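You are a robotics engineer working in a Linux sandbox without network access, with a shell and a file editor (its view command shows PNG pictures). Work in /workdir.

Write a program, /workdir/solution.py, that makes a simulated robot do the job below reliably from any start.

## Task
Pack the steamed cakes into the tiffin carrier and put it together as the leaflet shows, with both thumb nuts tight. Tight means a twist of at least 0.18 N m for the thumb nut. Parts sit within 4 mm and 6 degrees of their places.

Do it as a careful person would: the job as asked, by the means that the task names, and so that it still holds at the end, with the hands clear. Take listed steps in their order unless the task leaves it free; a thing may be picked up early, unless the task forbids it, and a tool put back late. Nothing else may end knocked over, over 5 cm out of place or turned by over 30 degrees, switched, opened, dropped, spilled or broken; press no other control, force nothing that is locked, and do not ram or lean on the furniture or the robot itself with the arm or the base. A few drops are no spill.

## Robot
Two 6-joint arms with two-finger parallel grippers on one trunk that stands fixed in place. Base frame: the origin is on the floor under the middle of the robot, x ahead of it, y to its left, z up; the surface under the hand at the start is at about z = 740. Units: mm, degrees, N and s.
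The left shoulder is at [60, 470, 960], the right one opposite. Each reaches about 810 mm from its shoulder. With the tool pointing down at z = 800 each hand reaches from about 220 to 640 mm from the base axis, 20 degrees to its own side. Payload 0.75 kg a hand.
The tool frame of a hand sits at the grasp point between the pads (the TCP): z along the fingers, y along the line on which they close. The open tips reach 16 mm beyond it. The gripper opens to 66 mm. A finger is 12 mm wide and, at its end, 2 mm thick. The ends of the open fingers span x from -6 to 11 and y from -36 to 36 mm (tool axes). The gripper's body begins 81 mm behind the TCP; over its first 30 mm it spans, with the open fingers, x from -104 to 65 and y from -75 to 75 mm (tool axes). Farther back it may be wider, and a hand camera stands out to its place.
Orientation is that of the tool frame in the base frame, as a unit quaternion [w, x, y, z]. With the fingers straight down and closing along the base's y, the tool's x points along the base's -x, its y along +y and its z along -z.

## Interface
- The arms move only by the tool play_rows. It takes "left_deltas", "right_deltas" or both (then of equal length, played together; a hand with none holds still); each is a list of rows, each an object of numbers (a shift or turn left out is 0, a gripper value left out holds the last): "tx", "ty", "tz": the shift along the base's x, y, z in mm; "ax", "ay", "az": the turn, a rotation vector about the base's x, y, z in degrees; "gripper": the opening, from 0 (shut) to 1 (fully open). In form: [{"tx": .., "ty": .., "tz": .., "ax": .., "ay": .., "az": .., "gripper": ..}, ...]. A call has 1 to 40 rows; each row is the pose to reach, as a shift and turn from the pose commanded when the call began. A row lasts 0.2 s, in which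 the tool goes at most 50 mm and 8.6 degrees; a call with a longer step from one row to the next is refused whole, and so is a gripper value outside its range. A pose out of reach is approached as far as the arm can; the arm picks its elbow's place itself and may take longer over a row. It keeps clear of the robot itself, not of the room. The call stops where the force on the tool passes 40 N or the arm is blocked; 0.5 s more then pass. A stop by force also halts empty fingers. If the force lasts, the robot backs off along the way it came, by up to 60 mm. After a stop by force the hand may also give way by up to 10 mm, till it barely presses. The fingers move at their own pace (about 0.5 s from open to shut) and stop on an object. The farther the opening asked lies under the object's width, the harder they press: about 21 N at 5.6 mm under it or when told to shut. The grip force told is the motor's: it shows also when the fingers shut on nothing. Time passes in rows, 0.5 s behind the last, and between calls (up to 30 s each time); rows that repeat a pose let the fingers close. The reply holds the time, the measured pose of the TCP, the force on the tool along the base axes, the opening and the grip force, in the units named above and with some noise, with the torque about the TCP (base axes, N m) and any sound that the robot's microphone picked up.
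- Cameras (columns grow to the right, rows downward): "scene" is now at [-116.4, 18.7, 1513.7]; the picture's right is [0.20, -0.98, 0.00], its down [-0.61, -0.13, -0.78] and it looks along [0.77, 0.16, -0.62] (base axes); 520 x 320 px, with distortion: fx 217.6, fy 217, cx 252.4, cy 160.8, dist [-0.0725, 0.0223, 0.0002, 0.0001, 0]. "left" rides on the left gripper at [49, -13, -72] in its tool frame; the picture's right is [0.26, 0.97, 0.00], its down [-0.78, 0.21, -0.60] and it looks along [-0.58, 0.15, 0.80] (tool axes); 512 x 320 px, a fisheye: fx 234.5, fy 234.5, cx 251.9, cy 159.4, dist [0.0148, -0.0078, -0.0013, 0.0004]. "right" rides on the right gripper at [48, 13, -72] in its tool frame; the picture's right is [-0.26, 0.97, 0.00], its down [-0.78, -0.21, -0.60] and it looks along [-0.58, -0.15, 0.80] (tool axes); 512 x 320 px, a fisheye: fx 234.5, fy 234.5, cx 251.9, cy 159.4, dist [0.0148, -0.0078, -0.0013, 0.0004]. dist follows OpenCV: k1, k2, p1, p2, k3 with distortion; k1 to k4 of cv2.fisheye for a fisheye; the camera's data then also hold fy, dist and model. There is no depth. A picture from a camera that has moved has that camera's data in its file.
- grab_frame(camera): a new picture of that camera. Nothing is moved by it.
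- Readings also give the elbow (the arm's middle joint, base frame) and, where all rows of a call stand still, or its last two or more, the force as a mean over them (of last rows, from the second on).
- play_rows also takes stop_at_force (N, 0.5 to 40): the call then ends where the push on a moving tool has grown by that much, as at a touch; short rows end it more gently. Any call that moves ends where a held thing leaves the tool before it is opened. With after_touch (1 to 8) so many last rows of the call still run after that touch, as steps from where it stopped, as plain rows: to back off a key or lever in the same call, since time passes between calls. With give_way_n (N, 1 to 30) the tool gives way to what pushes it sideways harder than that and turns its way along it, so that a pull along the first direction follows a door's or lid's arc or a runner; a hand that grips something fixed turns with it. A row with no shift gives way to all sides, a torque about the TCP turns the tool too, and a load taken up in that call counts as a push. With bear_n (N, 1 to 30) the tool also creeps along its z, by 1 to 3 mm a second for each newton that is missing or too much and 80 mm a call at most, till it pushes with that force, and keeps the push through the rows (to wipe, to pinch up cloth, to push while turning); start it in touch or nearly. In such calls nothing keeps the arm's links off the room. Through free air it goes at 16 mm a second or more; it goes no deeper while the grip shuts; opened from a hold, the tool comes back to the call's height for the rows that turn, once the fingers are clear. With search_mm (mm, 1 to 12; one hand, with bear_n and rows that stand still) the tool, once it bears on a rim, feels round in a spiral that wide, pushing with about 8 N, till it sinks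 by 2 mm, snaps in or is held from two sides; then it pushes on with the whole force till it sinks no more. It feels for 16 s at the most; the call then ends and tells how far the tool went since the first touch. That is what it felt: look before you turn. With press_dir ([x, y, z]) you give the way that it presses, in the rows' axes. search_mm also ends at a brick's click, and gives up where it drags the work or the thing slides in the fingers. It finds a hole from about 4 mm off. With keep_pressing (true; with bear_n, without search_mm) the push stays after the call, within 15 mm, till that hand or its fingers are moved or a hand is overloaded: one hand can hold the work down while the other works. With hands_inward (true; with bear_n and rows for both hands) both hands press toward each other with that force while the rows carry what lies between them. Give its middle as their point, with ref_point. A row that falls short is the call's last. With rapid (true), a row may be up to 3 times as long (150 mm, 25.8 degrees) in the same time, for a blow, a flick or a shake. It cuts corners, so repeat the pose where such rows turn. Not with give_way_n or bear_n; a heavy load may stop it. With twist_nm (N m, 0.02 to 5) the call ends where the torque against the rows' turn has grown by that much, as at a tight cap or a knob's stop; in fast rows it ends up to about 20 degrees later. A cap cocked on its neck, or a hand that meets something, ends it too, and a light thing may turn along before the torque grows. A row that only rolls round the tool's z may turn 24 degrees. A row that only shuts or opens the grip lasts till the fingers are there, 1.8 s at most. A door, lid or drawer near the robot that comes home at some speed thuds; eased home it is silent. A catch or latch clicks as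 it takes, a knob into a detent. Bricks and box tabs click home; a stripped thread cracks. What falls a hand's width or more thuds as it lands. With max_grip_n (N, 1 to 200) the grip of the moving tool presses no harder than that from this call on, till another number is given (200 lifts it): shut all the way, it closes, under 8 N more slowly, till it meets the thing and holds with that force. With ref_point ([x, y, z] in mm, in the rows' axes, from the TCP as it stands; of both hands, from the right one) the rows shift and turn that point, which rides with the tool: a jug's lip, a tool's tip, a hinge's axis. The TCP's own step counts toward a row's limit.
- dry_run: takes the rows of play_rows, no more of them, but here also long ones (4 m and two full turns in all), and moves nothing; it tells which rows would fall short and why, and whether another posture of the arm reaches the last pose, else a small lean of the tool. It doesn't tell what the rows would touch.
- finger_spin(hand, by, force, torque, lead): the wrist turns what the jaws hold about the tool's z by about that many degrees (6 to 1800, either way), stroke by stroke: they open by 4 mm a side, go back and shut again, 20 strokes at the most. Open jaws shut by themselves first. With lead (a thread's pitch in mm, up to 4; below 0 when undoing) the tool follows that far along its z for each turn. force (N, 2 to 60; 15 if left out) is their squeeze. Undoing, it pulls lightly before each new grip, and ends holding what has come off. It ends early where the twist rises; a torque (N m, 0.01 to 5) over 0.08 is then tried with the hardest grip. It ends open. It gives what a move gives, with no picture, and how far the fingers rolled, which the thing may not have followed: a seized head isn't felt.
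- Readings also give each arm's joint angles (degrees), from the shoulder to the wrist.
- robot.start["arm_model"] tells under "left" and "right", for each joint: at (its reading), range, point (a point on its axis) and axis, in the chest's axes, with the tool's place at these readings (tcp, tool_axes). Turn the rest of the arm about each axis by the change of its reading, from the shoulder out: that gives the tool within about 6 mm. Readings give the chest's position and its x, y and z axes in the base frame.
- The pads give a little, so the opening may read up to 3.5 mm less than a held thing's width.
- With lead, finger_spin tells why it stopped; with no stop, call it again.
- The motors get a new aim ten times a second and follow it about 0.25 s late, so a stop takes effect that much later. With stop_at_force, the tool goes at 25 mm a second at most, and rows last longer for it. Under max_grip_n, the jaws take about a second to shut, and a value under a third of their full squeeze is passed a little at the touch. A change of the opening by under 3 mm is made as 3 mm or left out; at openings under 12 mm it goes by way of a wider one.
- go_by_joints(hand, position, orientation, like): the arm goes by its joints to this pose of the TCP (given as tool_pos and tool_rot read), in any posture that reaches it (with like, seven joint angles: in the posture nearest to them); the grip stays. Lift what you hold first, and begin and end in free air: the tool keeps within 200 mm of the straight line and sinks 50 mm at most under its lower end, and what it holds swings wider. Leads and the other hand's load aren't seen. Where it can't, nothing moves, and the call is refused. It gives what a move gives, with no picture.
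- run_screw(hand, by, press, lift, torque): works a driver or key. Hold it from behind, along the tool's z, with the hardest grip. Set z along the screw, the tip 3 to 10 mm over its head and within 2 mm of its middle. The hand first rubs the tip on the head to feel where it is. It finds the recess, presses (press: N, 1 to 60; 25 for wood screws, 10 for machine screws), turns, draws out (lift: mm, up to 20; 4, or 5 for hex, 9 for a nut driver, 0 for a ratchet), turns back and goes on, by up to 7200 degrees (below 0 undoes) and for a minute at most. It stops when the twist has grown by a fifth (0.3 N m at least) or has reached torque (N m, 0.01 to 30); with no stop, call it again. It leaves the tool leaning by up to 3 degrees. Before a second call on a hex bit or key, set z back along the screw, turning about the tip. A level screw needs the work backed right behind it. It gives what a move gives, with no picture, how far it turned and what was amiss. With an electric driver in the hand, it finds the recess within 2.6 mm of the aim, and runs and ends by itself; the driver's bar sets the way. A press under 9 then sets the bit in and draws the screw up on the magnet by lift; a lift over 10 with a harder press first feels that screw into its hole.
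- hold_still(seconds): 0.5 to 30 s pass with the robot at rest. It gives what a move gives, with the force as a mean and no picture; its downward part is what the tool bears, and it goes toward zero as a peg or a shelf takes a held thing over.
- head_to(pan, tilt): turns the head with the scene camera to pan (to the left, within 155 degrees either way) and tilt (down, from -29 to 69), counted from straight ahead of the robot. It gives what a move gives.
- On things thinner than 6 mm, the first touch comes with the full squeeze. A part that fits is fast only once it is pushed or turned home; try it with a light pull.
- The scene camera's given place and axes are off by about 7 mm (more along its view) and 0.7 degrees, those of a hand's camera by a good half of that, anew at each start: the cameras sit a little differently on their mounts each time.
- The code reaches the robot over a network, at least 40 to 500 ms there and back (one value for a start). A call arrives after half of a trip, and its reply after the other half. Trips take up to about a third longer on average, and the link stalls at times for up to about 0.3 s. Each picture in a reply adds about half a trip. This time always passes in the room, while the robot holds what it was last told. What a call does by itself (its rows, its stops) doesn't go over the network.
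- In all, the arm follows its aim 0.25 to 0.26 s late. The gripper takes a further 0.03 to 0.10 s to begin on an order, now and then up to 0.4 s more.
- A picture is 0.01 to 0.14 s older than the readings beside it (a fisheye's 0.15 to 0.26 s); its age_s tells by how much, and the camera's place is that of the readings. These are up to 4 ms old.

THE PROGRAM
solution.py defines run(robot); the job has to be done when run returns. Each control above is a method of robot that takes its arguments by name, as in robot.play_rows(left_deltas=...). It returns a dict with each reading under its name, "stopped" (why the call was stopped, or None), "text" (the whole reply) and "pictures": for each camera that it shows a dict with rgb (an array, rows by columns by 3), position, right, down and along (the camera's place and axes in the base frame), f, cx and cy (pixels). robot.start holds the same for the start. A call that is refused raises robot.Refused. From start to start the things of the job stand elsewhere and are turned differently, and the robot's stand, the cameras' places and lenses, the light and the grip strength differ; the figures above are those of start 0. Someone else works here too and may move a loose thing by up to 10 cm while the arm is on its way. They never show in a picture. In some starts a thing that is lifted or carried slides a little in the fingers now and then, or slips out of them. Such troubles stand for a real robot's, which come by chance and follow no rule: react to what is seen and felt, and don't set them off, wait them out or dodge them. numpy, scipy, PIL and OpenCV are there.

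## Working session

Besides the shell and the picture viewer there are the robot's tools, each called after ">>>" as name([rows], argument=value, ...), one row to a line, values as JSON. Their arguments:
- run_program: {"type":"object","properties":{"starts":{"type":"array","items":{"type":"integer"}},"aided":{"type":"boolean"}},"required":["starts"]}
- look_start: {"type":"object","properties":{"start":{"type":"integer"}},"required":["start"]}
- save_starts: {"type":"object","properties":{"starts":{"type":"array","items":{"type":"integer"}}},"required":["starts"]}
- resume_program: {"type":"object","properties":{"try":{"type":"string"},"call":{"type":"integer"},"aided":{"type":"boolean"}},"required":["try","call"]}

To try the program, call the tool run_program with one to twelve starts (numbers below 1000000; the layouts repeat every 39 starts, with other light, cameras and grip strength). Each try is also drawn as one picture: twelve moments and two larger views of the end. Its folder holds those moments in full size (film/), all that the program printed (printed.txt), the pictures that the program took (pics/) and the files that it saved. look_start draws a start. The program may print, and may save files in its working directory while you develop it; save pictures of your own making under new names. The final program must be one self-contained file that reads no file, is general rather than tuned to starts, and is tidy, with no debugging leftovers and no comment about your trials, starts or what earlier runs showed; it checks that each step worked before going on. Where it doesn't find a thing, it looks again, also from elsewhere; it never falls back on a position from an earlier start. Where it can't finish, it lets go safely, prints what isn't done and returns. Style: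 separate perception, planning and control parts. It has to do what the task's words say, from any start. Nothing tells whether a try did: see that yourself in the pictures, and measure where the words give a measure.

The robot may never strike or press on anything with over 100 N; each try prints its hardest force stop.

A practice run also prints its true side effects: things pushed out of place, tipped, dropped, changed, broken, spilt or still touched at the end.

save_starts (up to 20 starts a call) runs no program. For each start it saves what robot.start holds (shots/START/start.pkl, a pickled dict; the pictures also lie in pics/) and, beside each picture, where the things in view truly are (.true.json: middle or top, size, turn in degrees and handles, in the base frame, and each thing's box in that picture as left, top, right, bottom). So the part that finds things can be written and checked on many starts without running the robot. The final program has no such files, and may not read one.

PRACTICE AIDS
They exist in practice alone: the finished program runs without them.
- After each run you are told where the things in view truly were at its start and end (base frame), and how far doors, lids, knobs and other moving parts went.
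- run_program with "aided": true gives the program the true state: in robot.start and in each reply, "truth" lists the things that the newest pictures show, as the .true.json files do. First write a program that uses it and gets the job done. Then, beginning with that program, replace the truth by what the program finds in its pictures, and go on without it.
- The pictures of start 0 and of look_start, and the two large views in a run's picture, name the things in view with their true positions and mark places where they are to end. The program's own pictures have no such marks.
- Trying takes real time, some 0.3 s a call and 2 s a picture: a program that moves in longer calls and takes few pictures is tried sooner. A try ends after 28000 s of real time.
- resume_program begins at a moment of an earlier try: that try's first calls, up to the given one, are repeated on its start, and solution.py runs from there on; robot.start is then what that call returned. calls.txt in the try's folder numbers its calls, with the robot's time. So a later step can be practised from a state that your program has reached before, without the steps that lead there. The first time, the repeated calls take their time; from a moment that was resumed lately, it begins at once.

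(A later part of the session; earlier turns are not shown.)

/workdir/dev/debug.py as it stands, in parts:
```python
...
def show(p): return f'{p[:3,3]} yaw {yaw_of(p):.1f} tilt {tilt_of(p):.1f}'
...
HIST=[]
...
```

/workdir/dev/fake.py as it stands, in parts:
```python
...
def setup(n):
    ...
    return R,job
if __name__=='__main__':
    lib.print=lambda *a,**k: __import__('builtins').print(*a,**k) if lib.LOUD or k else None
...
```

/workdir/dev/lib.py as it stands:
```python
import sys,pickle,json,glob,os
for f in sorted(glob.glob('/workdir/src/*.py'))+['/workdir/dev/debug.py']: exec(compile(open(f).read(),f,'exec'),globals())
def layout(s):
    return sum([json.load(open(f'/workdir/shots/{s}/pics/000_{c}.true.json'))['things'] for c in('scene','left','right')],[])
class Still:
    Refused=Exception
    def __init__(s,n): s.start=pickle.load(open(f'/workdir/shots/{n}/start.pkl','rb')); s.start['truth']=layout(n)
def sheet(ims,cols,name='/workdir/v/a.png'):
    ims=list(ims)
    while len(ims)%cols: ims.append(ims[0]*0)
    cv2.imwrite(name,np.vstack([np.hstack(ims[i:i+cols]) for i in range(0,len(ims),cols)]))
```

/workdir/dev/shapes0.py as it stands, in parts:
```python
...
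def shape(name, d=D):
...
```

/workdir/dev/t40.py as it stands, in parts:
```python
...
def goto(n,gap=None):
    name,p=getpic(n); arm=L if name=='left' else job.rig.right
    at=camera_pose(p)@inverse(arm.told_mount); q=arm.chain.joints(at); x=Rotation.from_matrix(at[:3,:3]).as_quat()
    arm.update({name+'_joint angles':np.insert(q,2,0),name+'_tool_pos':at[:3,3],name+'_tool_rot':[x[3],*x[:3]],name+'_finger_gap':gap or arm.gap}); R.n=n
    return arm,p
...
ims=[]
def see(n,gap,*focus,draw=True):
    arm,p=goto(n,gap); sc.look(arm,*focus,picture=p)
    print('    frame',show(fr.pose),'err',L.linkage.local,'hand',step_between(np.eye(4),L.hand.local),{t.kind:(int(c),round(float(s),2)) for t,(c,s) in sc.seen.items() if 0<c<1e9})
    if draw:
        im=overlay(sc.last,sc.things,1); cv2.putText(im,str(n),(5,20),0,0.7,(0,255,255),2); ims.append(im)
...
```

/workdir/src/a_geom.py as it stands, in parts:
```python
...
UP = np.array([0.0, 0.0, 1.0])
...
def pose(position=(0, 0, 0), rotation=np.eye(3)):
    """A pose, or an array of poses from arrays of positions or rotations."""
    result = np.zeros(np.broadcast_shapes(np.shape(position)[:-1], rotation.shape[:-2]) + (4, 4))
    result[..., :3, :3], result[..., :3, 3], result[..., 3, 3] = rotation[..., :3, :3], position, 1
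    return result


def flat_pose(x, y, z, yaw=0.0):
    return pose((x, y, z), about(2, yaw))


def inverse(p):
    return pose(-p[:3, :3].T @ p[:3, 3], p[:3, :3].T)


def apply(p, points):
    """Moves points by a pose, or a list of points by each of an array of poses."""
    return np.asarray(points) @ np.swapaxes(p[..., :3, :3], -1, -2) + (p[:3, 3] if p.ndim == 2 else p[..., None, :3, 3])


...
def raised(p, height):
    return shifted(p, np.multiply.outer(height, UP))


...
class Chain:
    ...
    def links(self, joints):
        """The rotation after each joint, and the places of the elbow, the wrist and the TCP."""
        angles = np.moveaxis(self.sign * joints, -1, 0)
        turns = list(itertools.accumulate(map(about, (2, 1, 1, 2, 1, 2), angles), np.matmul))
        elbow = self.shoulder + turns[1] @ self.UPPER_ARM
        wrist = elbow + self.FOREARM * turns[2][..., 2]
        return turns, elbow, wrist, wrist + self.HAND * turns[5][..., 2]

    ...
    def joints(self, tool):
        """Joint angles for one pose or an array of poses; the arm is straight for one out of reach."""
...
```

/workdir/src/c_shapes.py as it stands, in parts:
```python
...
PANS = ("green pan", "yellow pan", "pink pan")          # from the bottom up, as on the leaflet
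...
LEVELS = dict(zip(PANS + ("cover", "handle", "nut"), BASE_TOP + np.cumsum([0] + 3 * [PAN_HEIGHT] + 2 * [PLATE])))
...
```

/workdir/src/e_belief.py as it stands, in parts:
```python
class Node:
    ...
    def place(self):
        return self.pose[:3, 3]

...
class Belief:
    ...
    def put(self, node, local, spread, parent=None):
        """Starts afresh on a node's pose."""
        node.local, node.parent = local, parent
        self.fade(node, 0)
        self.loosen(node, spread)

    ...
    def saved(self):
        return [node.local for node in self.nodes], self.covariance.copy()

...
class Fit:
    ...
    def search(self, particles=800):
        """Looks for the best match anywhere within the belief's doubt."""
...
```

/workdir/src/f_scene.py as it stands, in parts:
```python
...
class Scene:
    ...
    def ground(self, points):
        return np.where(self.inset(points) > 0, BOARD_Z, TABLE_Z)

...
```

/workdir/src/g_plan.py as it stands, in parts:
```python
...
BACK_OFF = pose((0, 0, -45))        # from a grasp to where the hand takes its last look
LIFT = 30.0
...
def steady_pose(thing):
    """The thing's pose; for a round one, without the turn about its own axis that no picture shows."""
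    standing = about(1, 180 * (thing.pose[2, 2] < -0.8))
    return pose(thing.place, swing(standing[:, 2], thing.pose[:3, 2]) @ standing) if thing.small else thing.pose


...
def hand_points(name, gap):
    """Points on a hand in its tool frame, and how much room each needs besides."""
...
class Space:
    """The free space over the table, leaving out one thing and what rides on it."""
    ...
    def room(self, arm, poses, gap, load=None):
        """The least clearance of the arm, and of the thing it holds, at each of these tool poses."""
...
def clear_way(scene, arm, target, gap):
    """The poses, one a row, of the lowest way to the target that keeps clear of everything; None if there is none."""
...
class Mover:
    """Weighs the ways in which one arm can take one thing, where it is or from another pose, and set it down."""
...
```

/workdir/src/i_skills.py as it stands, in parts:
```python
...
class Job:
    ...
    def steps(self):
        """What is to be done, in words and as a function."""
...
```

View /workdir/v/a.png

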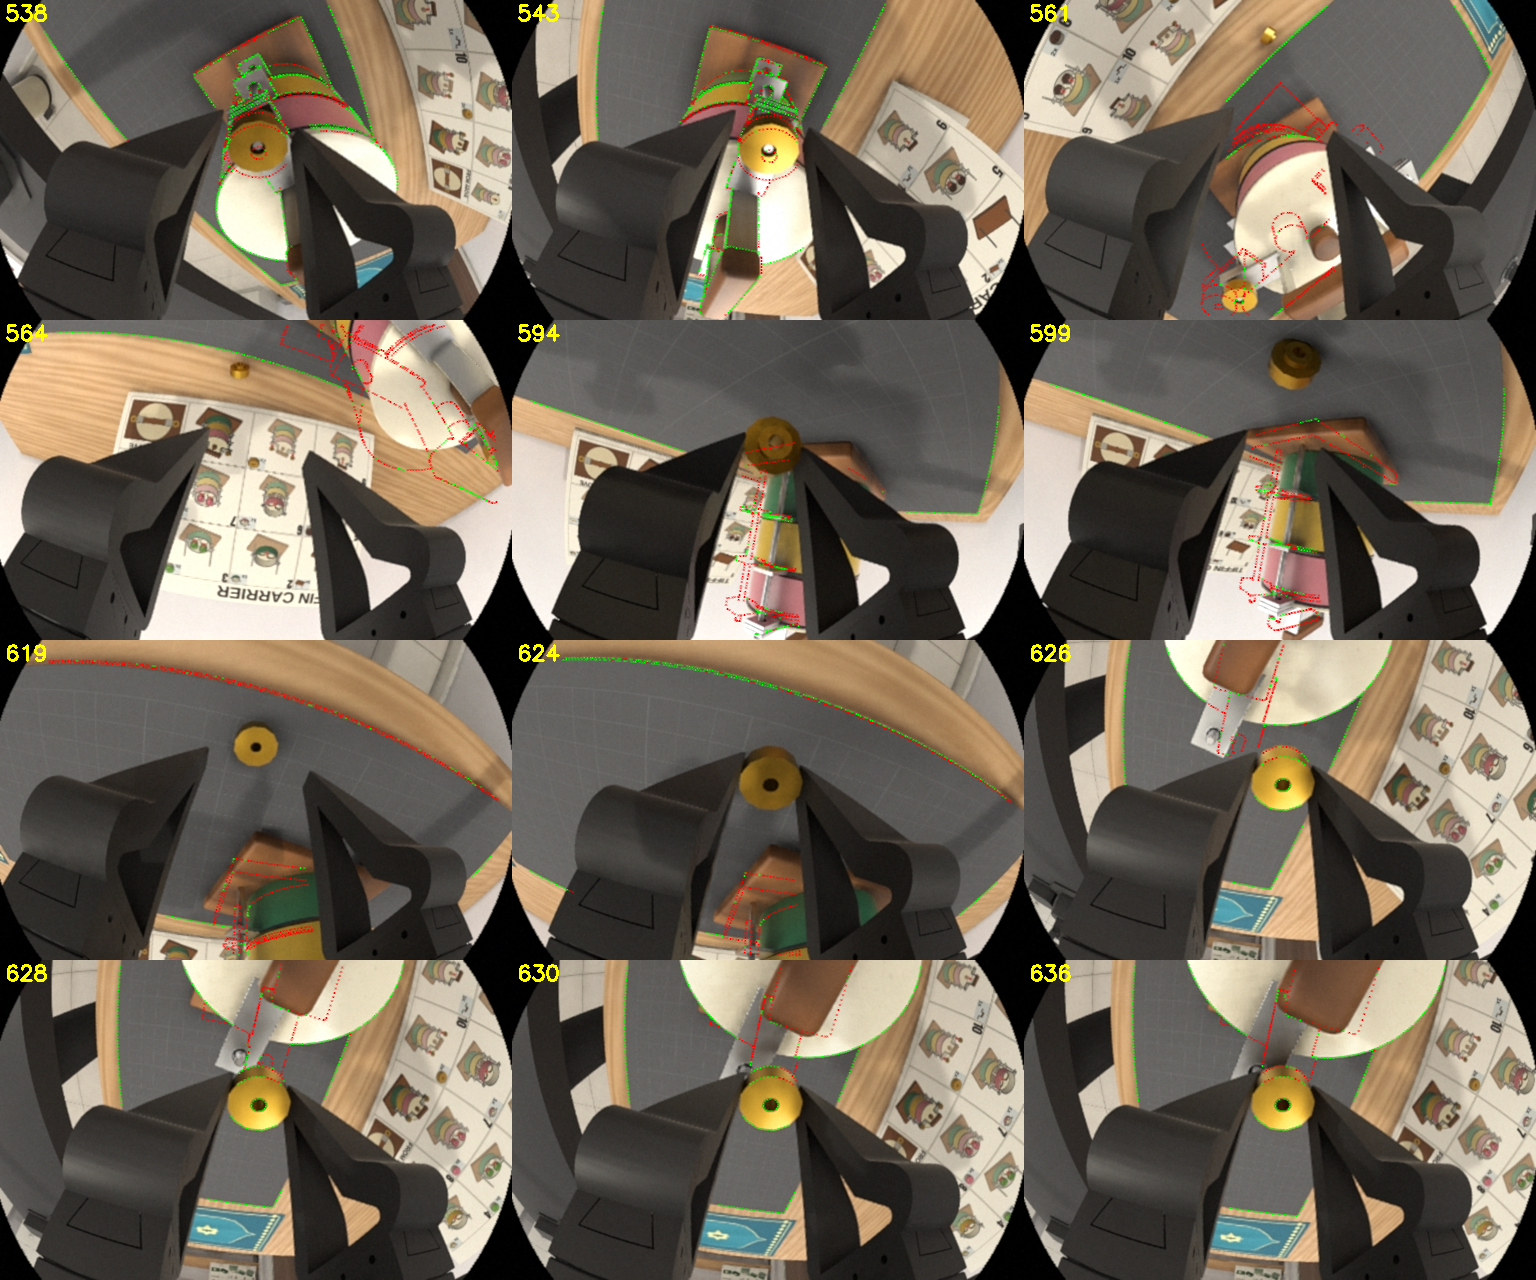

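```bash
cd /workdir/dev; cat > t41.py <<'E'
from t40 import *
lib.LOUD=False
for n in (427,429,452,473,495,517,538,543): see(n,33,fr,draw=False)
sp=Space(sc)
P={}
for n in (543,548,550,559,561,564,570):
    arm,p=goto(n,46); at=arm.pose; P[n]=at
    _,elbow,wrist,tcp=arm.chain.links(arm.chain.joints(at))
    pts,needs=hand_points('left',46); d=sp.tree.query(apply(at,pts))[0]
    limb=np.concatenate([np.linspace(elbow,wrist,30),np.linspace(wrist,tcp,12)[:8]]); dl=sp.tree.query(limb)[0]
    print(n,'tcp',at[:3,3],'x',at[:3,0]*100,'z',at[:3,2]*100,'q',arm.linkage.joints,'\n    wrist',wrist,'elbow',elbow,'room',sp.room(arm,at[None],46),'hand',d.min().round(),pts[d.argmin()],'limb',dl.min().round(),dl.argmin())
for a,c in ((543,548),(548,550)):
    goto(a,46); way=clear_way(sc,L,P[c],46); print(a,c,len(way))
    for at in way[::2]:
        _,elbow,wrist,tcp=L.chain.links(L.chain.joints(at)); d=sp.tree.query(apply(at,pts))[0]
        limb=np.concatenate([np.linspace(elbow,wrist,30),np.linspace(wrist,tcp,12)[:8]]); dl=sp.tree.query(limb)[0]
        print('   ',at[:3,3],L.chain.joints(at),'hand',d.min().round(),pts[d.argmin()],'limb',dl.min().round(),dl.argmin())
ims.clear()
see(548,46); see(550,46); sheet([cv2.resize(i,None,fx=1.5,fy=1.5) for i in ims],2)
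E
OMP_NUM_THREADS=1 python3 t41.py | grep -v -e FOUND -e look; cd ..; python3 -c "
import cv2,numpy as np
a=[cv2.imread(f'runs/033_start1029/film/{n}.png') for n in ('08_837s','09_985s','10_1162s')]
print(a[0].shape)
h,w=a[0].shape[:2]
cv2.imwrite('v/b.png',np.hstack([cv2.resize(x[int(h*.2):int(h*.75),int(w*.25):int(w*.7)],(520,480),interpolation=cv2.INTER_CUBIC) for x in a]))"
```

```text
frame [500.5 185.6 749. ] yaw -90.2 tilt 0.0 board [445.7 185.5 749. ] yaw -90.3 tilt 0.0 [ 0.3 -0.4  0.3 -0.3 -0.7 -5.7]
    frame [499.4 245.9 749. ] yaw -92.3 tilt 0.0 err [ 0.3 -0.4  0.3 -0.3 -0.8 -5.7] hand [-0.1  0.9 -0.  -0.1 -0.1 -0. ] {'board': (134, 0.84), 'frame': (739, 0.5)}
    frame [500.5 246.3 749. ] yaw -91.0 tilt 0.0 err [ 0.3 -0.4  0.4 -0.3 -0.8 -5.7] hand [-0.   0.8  0.  -0.1 -0.1  0. ] {'board': (92, 1.0), 'frame': (904, 0.55)}
    frame [501.  246.8 749. ] yaw -90.5 tilt 0.0 err [ 0.3 -0.4  0.3 -0.3 -0.8 -5.8] hand [ 0.6  0.8  0.1 -0.1 -0.   0.1] {'board': (132, 0.97), 'frame': (873, 0.64)}
    frame [501.4 247.  749. ] yaw -90.5 tilt 0.0 err [ 0.3 -0.4  0.3 -0.3 -0.8 -5.8] hand [ 0.6  0.8  0.1 -0.1 -0.1  0.1] {'board': (134, 0.99), 'frame': (875, 0.63)}
    frame [501.6 247.2 749. ] yaw -90.5 tilt 0.0 err [ 0.3 -0.4  0.3 -0.3 -0.8 -5.8] hand [ 0.6  0.8  0.1 -0.1 -0.   0.1] {'board': (133, 0.99), 'frame': (832, 0.62)}
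    frame [501.6 247.3 749. ] yaw -90.3 tilt 0.0 err [ 0.3 -0.4  0.3 -0.2 -0.8 -5.8] hand [ 0.6  0.8  0.1 -0.1 -0.1  0.1] {'board': (134, 0.99), 'frame': (845, 0.58)}
    frame [501.7 247.5 749. ] yaw -90.1 tilt 0.0 err [ 0.3 -0.4  0.3 -0.3 -0.8 -5.8] hand [ 0.5  0.8  0.  -0.1 -0.   0.1] {'board': (134, 0.99), 'frame': (841, 0.63)}
    frame [501.4 247.9 749. ] yaw -90.0 tilt 0.0 err [ 0.3 -0.4  0.3 -0.2 -0.8 -5.8] hand [ 0.1  0.2 -0.1 -0.1 -0.   0. ] {'board': (93, 0.98), 'frame': (914, 0.62)}
543 tcp [501.4 326.6 945.2] x [-8.4 99.7  0.2] z [  -0.2    0.2 -100. ] q [ 17.7  23.5  79.6   0.2  78.  -61.4] 
    wrist [ 501.8  326.2 1145. ] elbow [ 223.8  416.5 1212.7] room [10.6] hand 11.0 [ 2.2 23.2  9.8] limb 58.0 37
548 tcp [575.6 107.8 807.6] x [89.3  1.2 45.1] z [ 45.1   0.4 -89.3] q [  40.2   54.3   55.8  -22.1   52.1 -121.8] 
    wrist [485.5 106.9 985.9] elbow [ 271.   289.8 1088.7] room [-2.7] hand 1.0 [ -21.7  -65.  -111. ] limb 53.0 34
550 tcp [594.9 121.2 832.5] x [58.8 58.4 56. ] z [ 63.   10.4 -77. ] q [ 41.8  52.4  59.6 -41.2  49.8 -71.4] 
    wrist [469.1 100.5 986.3] elbow [ 262.4  287.  1098.2] room [-2.7] hand 1.0 [ -8.3 -75.  -81. ] limb 52.0 35
559 tcp [581.2 110.4 813.1] x [-70.8 -57.7 -40.7] z [ 50.5  -1.1 -86.3] q [ 40.1  52.5  59.5 -25.7  47.5  95.6] 
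    wrist [480.4 112.7 985.5] elbow [ 268.2  292.9 1097.4] room [-3.1] hand 1.0 [  0.  75. -81.] limb 49.0 34
561 tcp [555.2 211.9 975.7] x [ 46.4 -77.9  42.1] z [ 21.  -36.5 -90.7] q [ 21.9  28.2  69.8  17.1  63.8 143.5] 
    wrist [ 513.2  284.8 1156.9] elbow [ 238.   397.1 1197.8] room [12.2] hand 12.0 [-11.   30.7 -13.3] limb 71.0 37
564 tcp [539.5 132.4 978.3] x [-93.8  -2.1 -34.5] z [ 34.5   0.1 -93.9] q [ 39.1  38.4  50.5 -12.9  76.5  47.9] 
    wrist [ 470.6  132.2 1165.8] elbow [ 238.9  322.7 1159.7] room [24.] hand 44.0 [ 8.4 22.7 16. ] limb 104.0 37
570 tcp [592.4 110.7 796.9] x [-73.5  -1.5 -67.8] z [ 67.1  12.2 -73.1] q [ 43.6  57.2  59.  -48.7  47.9  82.5] 
    wrist [458.3  86.4 943. ] elbow [ 264.2  273.2 1074.8] room [-2.6] hand 1.0 [ 25.   75.  -93.9] limb 65.0 36
543 548 39
    [501.2 326.5 951.9] [ 18.   22.8  79.   -0.1  78.4 -67.1] hand 10.0 [-1.6 23.5 16. ] limb 63.0 37
    [501.2 326.5 987.3] [ 18.   21.7  74.   -0.1  84.6 -67.2] hand 30.0 [-1.6 23.5 16. ] limb 92.0 37
    [ 501.3  326.5 1056.5] [ 18.   22.   60.3  -0.1  98.  -67.2] hand 76.0 [ -1.6 -23.5  16. ] limb 157.0 37
    [ 504.9  320.8 1106.8] [ 18.8  26.2  43.5  -0.7 109.7 -69.9] hand 119.0 [ -1.6 -23.5  16. ] limb 205.0 37
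    [ 517.6  298.3 1103.8] [ 21.7  29.2  39.2  -2.9 108.3 -79.8] hand 110.0 [ -1.6 -23.5  16. ] limb 200.0 37
    [ 528.4  274.5 1101. ] [ 24.6  32.2  34.9  -5.1 106.9 -89.8] hand 105.0 [ -1.6 -23.5  16. ] limb 196.0 37
    [ 536.7  249.9 1096. ] [ 27.5  35.2  31.   -7.4 105.4 -99.8] hand 100.0 [ -1.6 -23.5  16. ] limb 191.0 37
    [ 538.3  227.7 1070.8] [  30.3   38.1   31.    -9.6  104.  -109.6] hand 77.0 [ -1.6 -23.5  16. ] limb 165.0 37
    [ 537.8  205.8 1045.5] [  33.1   41.    31.   -11.7  102.6 -119.3] hand 55.0 [ -1.6 -23.5  16. ] limb 140.0 37
    [ 535.2  184.4 1020.2] [  35.8   43.8   31.   -13.9  101.2 -128.8] hand 35.0 [ -1.6 -23.5  16. ] limb 120.0 37
    [530.8 163.6 995. ] [  38.6   46.6   31.   -16.    99.9 -138.3] hand 28.0 [ -2.1 -24.1  14.1] limb 106.0 37
    [532.  145.  957.5] [  40.5   50.6   31.   -17.3   97.  -144.2] hand 32.0 [ -1.6 -23.5  16. ] limb 95.0 37
    [544.1 134.7 910.8] [  40.5   55.3   31.   -17.2   91.8 -142.6] hand 17.0 [-13.6 -30.5 -20.8] limb 71.0 37
    [559.8 121.3 949.1] [  40.5   51.8   31.   -17.3   86.4 -140.9] hand 49.0 [ -7.5 -28.   -2.3] limb 105.0 37
    [575.6 107.8 965.7] [  40.5   47.1   38.4  -17.9   74.4 -137. ] hand 61.0 [-16.7 -75.  -81. ] limb 120.0 37
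    [575.6 107.8 898.6] [  40.5   47.8   50.   -19.4   62.7 -132.8] hand 23.0 [-25.1 -41.5 -57.2] limb 73.0 37
    [575.6 107.8 871. ] [  40.5   49.1   52.8  -20.2   58.9 -131.2] hand 9.0 [-25.  -64.3 -81. ] limb 62.0 37
    [575.6 107.8 847.8] [  40.5   50.6   54.5  -20.9   55.9 -129.9] hand 2.0 [-25.  -64.3 -91.7] limb 57.0 36
    [575.6 107.8 824.5] [  40.5   52.4   55.6  -21.7   53.1 -128.6] hand 1.0 [ -15.  -65. -111.] limb 55.0 35
    [575.6 107.8 807.6] [  40.5   53.9   56.1  -22.3   51.3 -127.6] hand 1.0 [ -21.7  -65.  -111. ] limb 53.0 34
548 550 8
    [576.9 109.2 808.8] [  40.6   53.8   56.4  -23.6   51.1 -124.3] hand 1.0 [ -25.   -64.3 -102.4] limb 53.0 34
    [582.7 114.2 815. ] [  41.    53.2   57.5  -29.1   50.5 -109.8] hand 2.0 [-25.  -64.3 -81. ] limb 53.0 34
    [588.3 118.1 822.3] [ 41.5  52.6  58.6 -34.6  49.8 -95.3] hand 1.0 [-16.7 -75.  -81. ] limb 52.0 34
    [593.7 120.8 830.5] [ 42.   52.   59.7 -40.1  49.1 -80.6] hand 1.0 [ 25. -75. -81.] limb 52.0 35
    frame [502.3 247.7 749. ] yaw -89.7 tilt 0.0 err [ 0.3 -0.5  0.3 -0.3 -0.8 -5.7] hand [-0.6 -0.1 -1.1  0.1  0.   0.1] {'board': (192, 0.94), 'frame': (80, 0.53), 'green pan': (48, 0.23), 'yellow pan': (12, 0.08)}
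    frame [502.3 247.7 749. ] yaw -89.7 tilt 0.0 err [ 0.3 -0.5  0.4 -0.3 -0.8 -5.7] hand [-0.6 -0.5 -1.   0.1 -0.   0.1] {'board': (93, 0.86), 'frame': (88, 0.0), 'green pan': (114, 0.06), 'yellow pan': (48, 0.1)}
(400, 640, 3)
```

View /workdir/v/a.png

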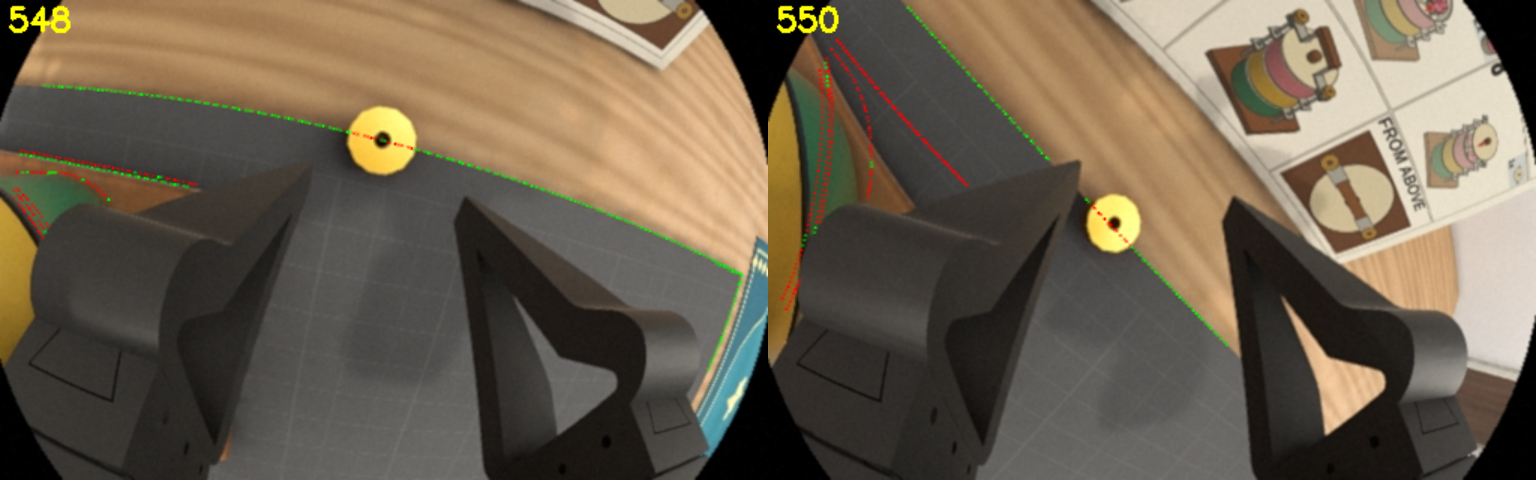

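View /workdir/v/b.png

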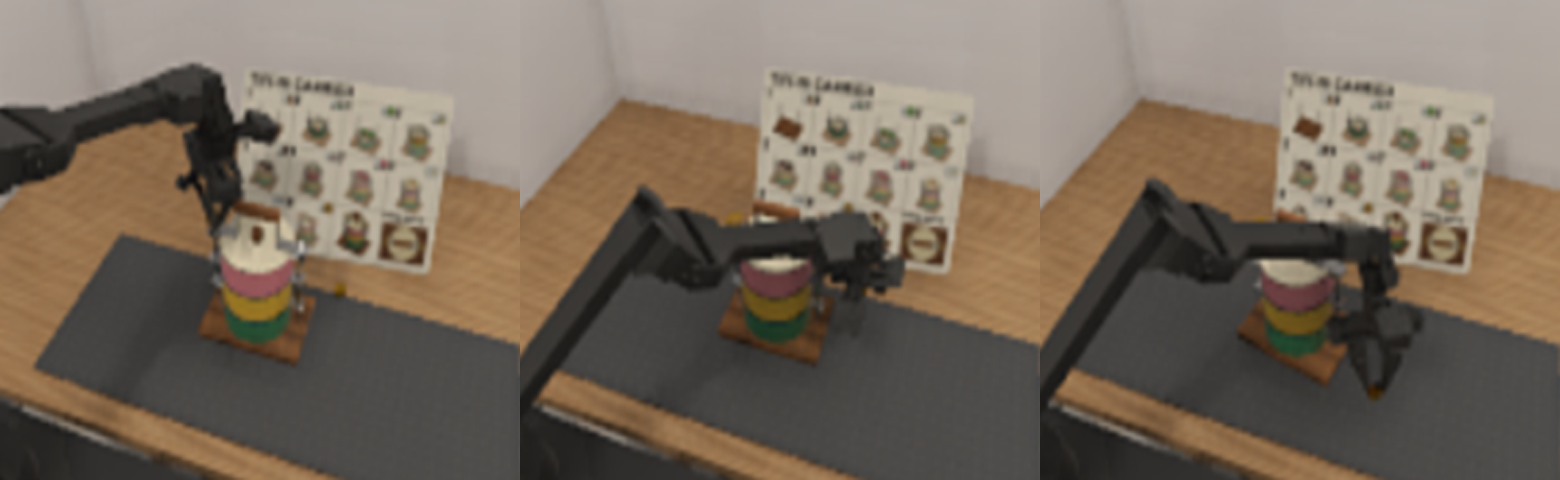

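```bash
cd /workdir/dev; cat > t42.py <<'E'
# rooms at takes and drops over the layouts
from fake import *
import lib
lib.print=lambda *a,**k: __import__('builtins').print(*a,**k) if lib.LOUD or k else None
def rooms(sc,arm,thing,at,gap):
    return Space(sc,thing).room(arm,np.array([at, at @ pose((0, 0, -22)), at @ BACK_OFF, raised(at, LIFT)]),gap).min()
for n in map(int,sys.argv[1:]):
    t0=time.time(); R,job=setup(n); HIST.clear(); tk=job.hands.take; notes=[]
    def take(arm,thing,grasp,opening):
        r=rooms(job.scene,arm,thing,steady_pose(thing)@grasp,opening)
        if r<5: notes.append(f'{thing.kind}@{thing.place[:2].round()}/{arm.name[0]}:{r:.1f}')
        return tk(arm,thing,grasp,opening)
    job.hands.take=take
    try:
        for words,step in job.steps(): step()
        res='ok'
    except Trouble as e: res=f'FAIL {words}: {e}'
    print(n,res,f'robot {R.t:.0f}s cpu {time.time()-t0:.0f}s',show(job.scene.frame.pose),'|',*notes,'|',' '.join(HIST),flush=True)
    c=dict(saved=job.rig.belief.saved()[0]); pickle.dump(job.scene.frame.pose,open(f'/tmp/site{n}.pkl','wb'))
E
(OMP_NUM_THREADS=1 python3 t42.py 15 $(seq 0 2 38) > /tmp/t42a.txt 2>&1 &) ; (OMP_NUM_THREADS=1 python3 t42.py $(seq 1 2 13) $(seq 17 2 37) > /tmp/t42b.txt 2>&1 &) ; 
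grep -h "'frame'," ../runs/03[01]_*/log.txt | grep -o "('frame', [0-9]*, [0-9.]*)" | tr -d "()'," | awk '$2>80 && $3<0.3' | wc -l; grep -c "look" ../runs/03[01]_*/log.txt | awk -F: '{s+=$2} END{print s}'; grep -H "'frame'," ../runs/03[01]_*/log.txt | python3 -c "
import sys,re
for l in sys.stdin:
    m=re.search(r\"\('frame', (\d+), ([\d.]+)\)\",l)
    if int(m[1])>80 and float(m[2])<.3: print(l.strip()[8:220])"; sleep 120; cat /tmp/t42?.txt
```

```text
10
4055
030_start213/log.txt:  [188] t=459 look 1.3s BAD [('board', 93, 0.4), ('frame', 126, 0.15), ('green pan', 125, 0.38), ('yellow pan', 112, 0.32)]
030_start213/log.txt:  [190] t=462 look 0.6s BAD [('board', 88, 0.4), ('frame', 129, 0.2), ('green pan', 123, 0.34), ('yellow pan', 107, 0.33)]
030_start213/log.txt:  [200] t=484 look 1.8s brown cake 35 0.29 true[  55 -270   28] tilt 75/80; BAD [('frame', 268, 0.04), ('green pan', 246, 0.1), ('yellow pan', 131, 0.05)]
030_start213/log.txt:  [205] t=504 look 0.8s brown cake 184 0.73 true[ 14 -12   0] tilt 80/80; BAD [('frame', 202, 0.06), ('green pan', 155, 0.39)]
030_start213/log.txt:  [211] t=516 look 0.5s brown cake 73 0.41 true[ 15 -11   0] tilt 81/78; BAD [('frame', 97, 0.05), ('green pan', 160, 0.38)]
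030_start213/log.txt:  [220] t=534 look 0.5s brown cake 104 0.61 true[13 -8  0] tilt 0/0; BAD [('frame', 169, 0.1), ('green pan', 187, 0.13), ('yellow pan', 40, 0.17)]
030_start213/log.txt:  [224] t=542 look 0.4s brown cake 112 0.53 true[14 -7 -1] tilt 1/0; BAD [('frame', 131, 0.21), ('green pan', 102, 0.33), ('pink cake', 15, 0.33)]
030_start232/log.txt:  [36] t=106 look 0.8s BAD [('frame', 263, 0.14), ('green cake', 56, 0.34)]
030_start232/log.txt:  [38] t=110 look 0.5s green pan 697 0.84 true[ 6 -4  0] tilt 0/0 dyaw -1; BAD [('frame', 142, 0.03)]
030_start232/log.txt:  [42] t=116 look 0.5s green pan 631 0.83 true[ 5 -4  0] tilt 0/0 dyaw -0; BAD [('frame', 125, 0.08)]
15 ok robot 880s cpu 45s [500. 260. 749.] yaw -90.0 tilt 0.0 | nut@[603. 113.]/l:3.2 | haul(0,75,0) reach525 gc/l:6 gc/r:10 yp/r:7 bc/l:4 bc/r:7 pc/l:4 pc/l:7 nut/l:10
0 ok robot 871s cpu 31s [565. 395. 749.] yaw -90.0 tilt 0.0 | nut@[329. 102.]/l:4.0 | haul(15,210,0) reach527 gc/l:6 gc/r:11 yp/r:10 bc/r:10 pc/l:7 nut/l:7
2 ok robot 846s cpu 32s [530. 310. 749.] yaw -90.0 tilt 0.0 | | haul(30,225,0) reach526 gc/r:9 yp/r:7 bc/l:5 bc/r:7 pc/l:4 pc/r:7 nut/l:7
1 ok robot 951s cpu 53s [480. 230. 749.] yaw -90.0 tilt 0.0 | nut@[379. 110.]/l:4.0 | han/l:6 nut/l:8 haul(-120,45,0) reach526 gc/l:15 gc/r:16 yp/r:18 bc/l:4 bc/r:15 pc/r:15 nut/l:8
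3 ok robot 846s cpu 35s [560. 371. 749.] yaw -91.0 tilt 0.0 | | haul(15,195,0) reach528 gc/l:6 gc/r:11 yp/r:11 bc/r:9 pc/r:10
```

```bash
cd /workdir/dev; sleep 400; cat /tmp/t42?.txt | sort -n | cut -c1-230
```

```text
0 ok robot 871s cpu 31s [565. 395. 749.] yaw -90.0 tilt 0.0 | nut@[329. 102.]/l:4.0 | haul(15,210,0) reach527 gc/l:6 gc/r:11 yp/r:10 bc/r:10 pc/l:7 nut/l:7
1 ok robot 951s cpu 53s [480. 230. 749.] yaw -90.0 tilt 0.0 | nut@[379. 110.]/l:4.0 | han/l:6 nut/l:8 haul(-120,45,0) reach526 gc/l:15 gc/r:16 yp/r:18 bc/l:4 bc/r:15 pc/r:15 nut/l:8
2 ok robot 846s cpu 32s [530. 310. 749.] yaw -90.0 tilt 0.0 | | haul(30,225,0) reach526 gc/r:9 yp/r:7 bc/l:5 bc/r:7 pc/l:4 pc/r:7 nut/l:7
3 ok robot 846s cpu 35s [560. 371. 749.] yaw -91.0 tilt 0.0 | | haul(15,195,0) reach528 gc/l:6 gc/r:11 yp/r:11 bc/r:9 pc/r:10
4 ok robot 805s cpu 45s [521. 301. 749.] yaw -89.0 tilt 0.0 | | haul(-30,15,0) reach523 gc/r:10 bc/l:5 bc/r:10 nut/l:7 nut/l:7
5 ok robot 853s cpu 48s [554. 370. 749.] yaw -88.0 tilt 0.0 | | haul(-30,195,0) reach527 gc/l:6 gc/r:8 yp/r:10 bc/r:7 pc/l:4 pc/r:7 nut/l:9
6 ok robot 890s cpu 34s [526. 230. 749.] yaw -120.0 tilt 0.0 | | han/l:6 haul(-75,30,-30) reach533 gc/r:16 yp/r:35 bc/r:13 pc/l:7 nut/l:9
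7 ok robot 843s cpu 28s [500. 260. 749.] yaw -90.0 tilt 0.0 | | haul(0,75,0) reach525 gc/r:11 yp/r:8 bc/l:4 bc/r:8 pc/r:8 nut/l:7
8 ok robot 923s cpu 24s [573.4 358.4 749. ] yaw -104.1 tilt 0.0 | yellow pan@[565. -45.]/l:3.9 pink cake@[495. 465.]/l:4.9 | pc/l:6 haul(30,330,0) pp/l:7 haul(-60,-60,-15) reach533 gc/r:10 yp/r:22 bc/l:5 bc/r:8 pc/r:9
9 ok robot 894s cpu 33s [570.2 423.1 749. ] yaw -90.0 tilt 0.0 | | nut/l:8 haul(-30,240,0) reach525 gc/l:8 gc/r:10 yp/r:19 bc/r:9 pc/r:9 nut/l:6
10 ok robot 824s cpu 25s [534. 320. 749.] yaw -90.0 tilt 0.0 | | haul(30,180,0) reach525 gc/r:8 yp/r:8 bc/r:6 pc/r:6 nut/l:7
11 ok robot 805s cpu 29s [584.5 446.3 749. ] yaw -91.0 tilt 0.0 | | haul(-15,165,0) reach533 gc/l:7 gc/r:9 bc/r:9 pc/l:6
12 ok robot 796s cpu 32s [554. 366. 749.] yaw -90.0 tilt 0.0 | | haul(0,135,0) reach526 gc/r:10 bc/l:4 bc/r:9 pc/l:7 nut/l:7
13 ok robot 877s cpu 23s [515. 285. 749.] yaw -90.0 tilt 0.0 | | haul(15,150,0) reach525 gc/r:9 yp/r:8 bc/l:4 bc/r:7 pc/l:5 pc/r:8
14 ok robot 777s cpu 49s [500. 285. 749.] yaw -90.0 tilt 0.0 | | reach512 gc/l:6 gc/r:8 bc/r:7 pc/l:4 nut/l:7
15 ok robot 880s cpu 45s [500. 260. 749.] yaw -90.0 tilt 0.0 | nut@[603. 113.]/l:3.2 | haul(0,75,0) reach525 gc/l:6 gc/r:10 yp/r:7 bc/l:4 bc/r:7 pc/l:4 pc/l:7 nut/l:10
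16 ok robot 919s cpu 31s [495. 253. 749.] yaw -93.0 tilt 0.0 | | pp/l:7 han/l:8 haul(-105,120,0) reach521 gc/r:11 yp/r:13 bc/r:9 pc/l:4 pc/r:9 nut/l:9
17 ok robot 919s cpu 40s [506. 210. 749.] yaw -119.0 tilt 0.0 | | han/l:6 haul(-90,60,-30) reach523 gc/r:14 yp/r:20 bc/r:11 pc/r:10 nut/l:9
18 ok robot 862s cpu 31s [535.  324.5 749. ] yaw -90.0 tilt 0.0 | | haul(-15,240,0) reach524 gc/r:9 yp/r:11 bc/l:7 bc/r:8 pc/r:8 nut/l:9 nut/l:7
19 ok robot 860s cpu 29s [513. 249. 749.] yaw -104.0 tilt 0.0 | | haul(-30,45,0) reach525 gc/r:9 yp/r:9 bc/r:8 pc/l:4 pc/r:7 nut/l:7 nut/l:9
20 ok robot 871s cpu 19s [567.  354.5 749. ] yaw 86.0 tilt 0.0 | | gp/l:11 haul(-15,240,-15) reach537 gc/r:11 yp/r:9 bc/r:9 pc/r:9
21 ok robot 784s cpu 39s [549. 350. 749.] yaw -91.0 tilt 0.0 | | haul(0,45,0) reach525 gc/r:8 bc/l:4 bc/r:8 pc/l:6
22 ok robot 854s cpu 24s [571.2 401.1 749. ] yaw -88.0 tilt 0.0 | | pp/l:9 haul(-30,240,0) reach534 gc/r:12 yp/r:31 bc/r:11 pc/r:11 nut/l:7
23 ok robot 888s cpu 23s [535.  324.5 749. ] yaw -90.0 tilt 0.0 | | haul(-15,240,0) reach524 gc/l:6 gc/r:10 yp/r:9 bc/l:9 bc/r:9 pc/l:5 pc/r:8 nut/l:7
24 ok robot 849s cpu 38s [510. 250. 749.] yaw -90.0 tilt 0.0 | | han/l:6 haul(-90,15,0) reach539 gc/r:15 bc/r:13 pc/r:10 nut/l:12 nut/l:9
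25 ok robot 855s cpu 31s [585. 441. 749.] yaw -89.0 tilt 0.0 | | pp/l:11 haul(-15,255,0) reach537 gc/l:8 gc/r:13 yp/r:34 bc/r:11 pc/r:11
26 ok robot 871s cpu 25s [574. 335. 749.] yaw -106.0 tilt 0.0 | | haul(15,195,-15) reach539 gc/r:10 yp/r:10 bc/l:7 bc/r:10 pc/r:9 nut/l:7
27 ok robot 864s cpu 33s [530. 315. 749.] yaw -90.0 tilt 0.0 | | haul(30,180,0) reach524 gc/r:9 yp/r:8 bc/r:8 pc/l:5 pc/r:7 nut/l:7
28 ok robot 829s cpu 52s [548. 349. 749.] yaw -90.0 tilt 0.0 | | haul(0,135,0) reach526 gc/l:6 gc/r:12 bc/r:11 nut/l:36 nut/l:10
29 ok robot 817s cpu 24s [514. 267. 749.] yaw -93.0 tilt 0.0 | | han/l:6 haul(-90,15,0) reach529 gc/r:11 bc/l:4 bc/r:11 pc/l:5 nut/l:8
31 ok robot 906s cpu 39s [480. 240. 749.] yaw -90.0 tilt 0.0 | | pp/l:8 han/l:7 haul(-120,105,0) reach520 gc/r:11 yp/r:13 bc/r:10 pc/r:10 nut/l:12
33 ok robot 872s cpu 31s [490. 256. 749.] yaw 101.0 tilt 0.0 | | han/l:6 nut/l:8 haul(-135,15,-15) reach530 gc/r:15 yp/l:12 bc/r:15 pc/r:10
35 ok robot 849s cpu 23s [565. 335. 749.] yaw -105.0 tilt 0.0 | | haul(15,150,-15) reach528 gc/r:10 yp/r:10 bc/l:5 bc/r:9 pc/r:8 nut/l:7
37 ok robot 896s cpu 27s [585. 470. 749.] yaw -90.0 tilt 0.0 | | pp/l:9 haul(-15,285,0) reach531 gc/r:15 yp/r:25 bc/l:4 bc/r:13 pc/l:5 pc/r:13 nut/l:7
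```

```bash
cd /workdir/dev; cat > t43.py <<'E'
# where can a small thing be taken beside the finished carrier?
from fake import *
def built(site,level=5,n=15):
    R,job=setup(n); sc=job.scene; b=job.rig.belief; T={t.kind:t for t in sc.stock}; fr=sc.frame
    b.put(fr,site,np.zeros(6))
    for t in sc.stock[3:]: b.put(t,pose((0,0,20)),np.zeros(6),fr)
    for k in (PANS+('cover','handle'))[:level]: b.put(T[k],pose(LEVELS[k]*UP),np.zeros(6),fr)
    return R,job,T
if __name__=='__main__':
  kind=sys.argv[1]
  for x,y,yaw in eval(sys.argv[2]):
    R,job,T=built(flat_pose(x,y,749,yaw),5 if kind=='nut' else 3); sc=job.scene; t=T[kind]; sp=Space(sc,t)
    print('site',x,y,yaw)
    for px in range(x+150,x-151,-20):
        line=''
        for py in range(y+200,y-241,-20):
            l=apply(inverse(sc.frame.pose),[px,py,749])
            if abs(l[0])<94+13 and abs(l[1])<67+13: line+='  #'; continue
            if px>635: line+='   '; continue
            job.rig.belief.put(t,pose((px,py,sc.ground([px,py,0]))),np.zeros(6))
            c=Mover(sp,job.rig.left,t,job.planner.rng).take_costs.min()
            if c>30 and py<150: c=min(c,Mover(sp,job.rig.right,t,job.planner.rng).take_costs.min())
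            line+='  X' if c==np.inf else '  .' if c<10 else f'{min(c,99):3.0f}'
        print(px,line,flush=True)
E
(OMP_NUM_THREADS=1 python3 t43.py nut "[(500,260,-90),(480,230,-90)]" > /tmp/a.txt 2>&1 &); OMP_NUM_THREADS=1 timeout 500 python3 t43.py nut "[(565,395,-90),(530,310,-90)]" > /tmp/b.txt 2>&1; sleep 20; cat /tmp/a.txt /tmp/b.txt
```

```text
site 500 260 -90
650                                                                      
630  81 79  X  X  X  X  X  X  X  X  X  X  X  X  X  X  X 88 80 78 78  X  X
610   X  X  X  X  X  X  X  X  X  X  X  X  X  X  X  X  X  X  X  X  X  X  X
590   .  .  .  .  . 52 53 92  X  X  X  X  X  X  X 92 79 76  .  .  .  .  .
570   .  .  .  .  .  #  #  #  #  #  #  #  #  #  #  # 47  .  .  .  .  .  .
550   .  .  .  .  .  #  #  #  #  #  #  #  #  #  #  # 11  .  .  .  .  .  .
530   .  .  .  .  .  #  #  #  #  #  #  #  #  #  #  # 11  .  .  .  .  .  .
510   .  .  .  .  .  #  #  #  #  #  #  #  #  #  #  # 10  .  .  .  .  .  .
490   .  .  .  .  .  #  #  #  #  #  #  #  #  #  #  #  .  .  .  .  .  .  .
470   .  .  .  .  .  #  #  #  #  #  #  #  #  #  #  #  .  .  .  .  .  .  .
450   .  .  .  .  .  #  #  #  #  #  #  #  #  #  #  #  .  .  .  .  .  .  .
430   .  .  .  .  .  #  #  #  #  #  #  #  #  #  #  #  .  .  .  .  .  .  .
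410   .  .  .  .  . 12 13  . 10 12 12  .  .  .  .  .  .  .  .  .  .  .  .
390   .  .  .  .  .  .  .  .  .  .  .  .  .  .  .  .  .  .  .  .  .  .  .
370   .  .  .  .  .  .  .  .  .  .  .  .  .  .  .  .  .  .  .  .  .  .  .
350   .  .  .  .  .  .  .  .  .  .  .  .  .  .  .  .  .  .  .  .  .  .  .
site 480 230 -90
630  79 78  X  X  X  X  X  X  X  X  X  X  X  X  X  X  X  X  X  X  X  X  X
610   X  X  X  X  X  X  X  X  X  X  X  X  X  X  X  X  X  X  X  X  X  X  X
590   .  .  .  .  .  .  .  X  X  X  X  X  X  X  X  X 76 67 59  .  .  . 10
570   .  .  .  .  . 53 53 54 91  X  X  X  X  X  X 93 92 66  .  .  .  .  .
550   .  .  .  .  .  #  #  #  #  #  #  #  #  #  #  # 48 64  .  .  .  .  .
530   .  .  .  .  .  #  #  #  #  #  #  #  #  #  #  # 15  .  .  .  .  .  .
510   .  .  .  .  .  #  #  #  #  #  #  #  #  #  #  # 15  .  .  .  .  .  .
490   .  .  .  .  .  #  #  #  #  #  #  #  #  #  #  # 11  .  .  .  .  .  .
470   .  .  .  .  .  #  #  #  #  #  #  #  #  #  #  #  .  .  .  .  .  .  .
site 565 395 -90
715                                                                      
695                                                                      
675                                                                      
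655                                                                      
635   .  .  . 12 66  #  #  #  #  #  #  #  #  #  #  #  X  X 82 68 68 68 68
615   . 48  X  X  X  #  #  #  #  #  #  #  #  #  #  #  X 91 79 64 64 64 64
595   .  .  .  .  .  #  #  #  #  #  #  #  #  #  #  #  .  .  .  .  .  .  .
575   .  .  .  .  .  #  #  #  #  #  #  #  #  #  #  #  .  .  .  .  .  .  .
555   .  .  .  .  .  #  #  #  #  #  #  #  #  #  #  #  .  .  .  .  .  .  .
535   .  .  .  .  .  #  #  #  #  #  #  #  #  #  #  #  .  .  .  .  .  .  .
515   .  .  .  .  .  #  #  #  #  #  #  #  #  #  #  #  .  .  .  .  .  .  .
495   .  .  .  .  .  #  #  #  #  #  #  #  #  #  #  #  .  .  .  .  .  .  .
475   .  .  .  .  .  . 12 52 53 13 14 13 12 12  .  .  .  .  .  .  .  .  .
455   .  .  .  .  .  .  .  .  .  .  .  .  .  .  .  .  .  .  .  .  .  .  .
435   .  .  .  .  .  .  .  .  .  .  .  .  .  .  .  .  .  .  .  .  .  .  .
415   .  .  .  .  .  .  .  .  .  .  .  .  .  .  .  .  .  .  .  .  .  .  .
site 530 310 -90
680                                                                      
660                                                                      
640                                                                      
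620  71 74 92  X  X  X  X  X  X  X  X  X  X  X  X  X  X 91 71  .  .  . 73
600   .  .  .  .  .  #  #  #  #  #  #  #  #  #  #  # 47  .  .  .  .  .  .
580   .  .  .  .  .  #  #  #  #  #  #  #  #  #  #  # 10  .  .  .  .  .  .
560   .  .  .  .  .  #  #  #  #  #  #  #  #  #  #  # 10  .  .  .  .  .  .
540   .  .  .  .  .  #  #  #  #  #  #  #  #  #  #  #  .  .  .  .  .  .  .
520   .  .  .  .  .  #  #  #  #  #  #  #  #  #  #  #  .  .  .  .  .  .  .
500   .  .  .  .  .  #  #  #  #  #  #  #  #  #  #  #  .  .  .  .  .  .  .
480   .  .  .  .  .  #  #  #  #  #  #  #  #  #  #  #  .  .  .  .  .  .  .
460   .  .  .  .  .  #  #  #  #  #  #  #  #  #  #  #  .  .  .  .  .  .  .
440   .  .  .  .  . 12 51 13 12 13 13 12  .  .  .  .  .  .  .  .  .  .  .
420   .  .  .  .  .  .  .  .  .  .  .  .  .  .  .  .  .  .  .  .  .  .  .
400   .  .  .  .  .  .  .  .  .  .  .  .  .  .  .  .  .  .  .  .  .  .  .
380   .  .  .  .  .  .  .  .  .  .  .  .  .  .  .  .  .  .  .  .  .  .  .
```

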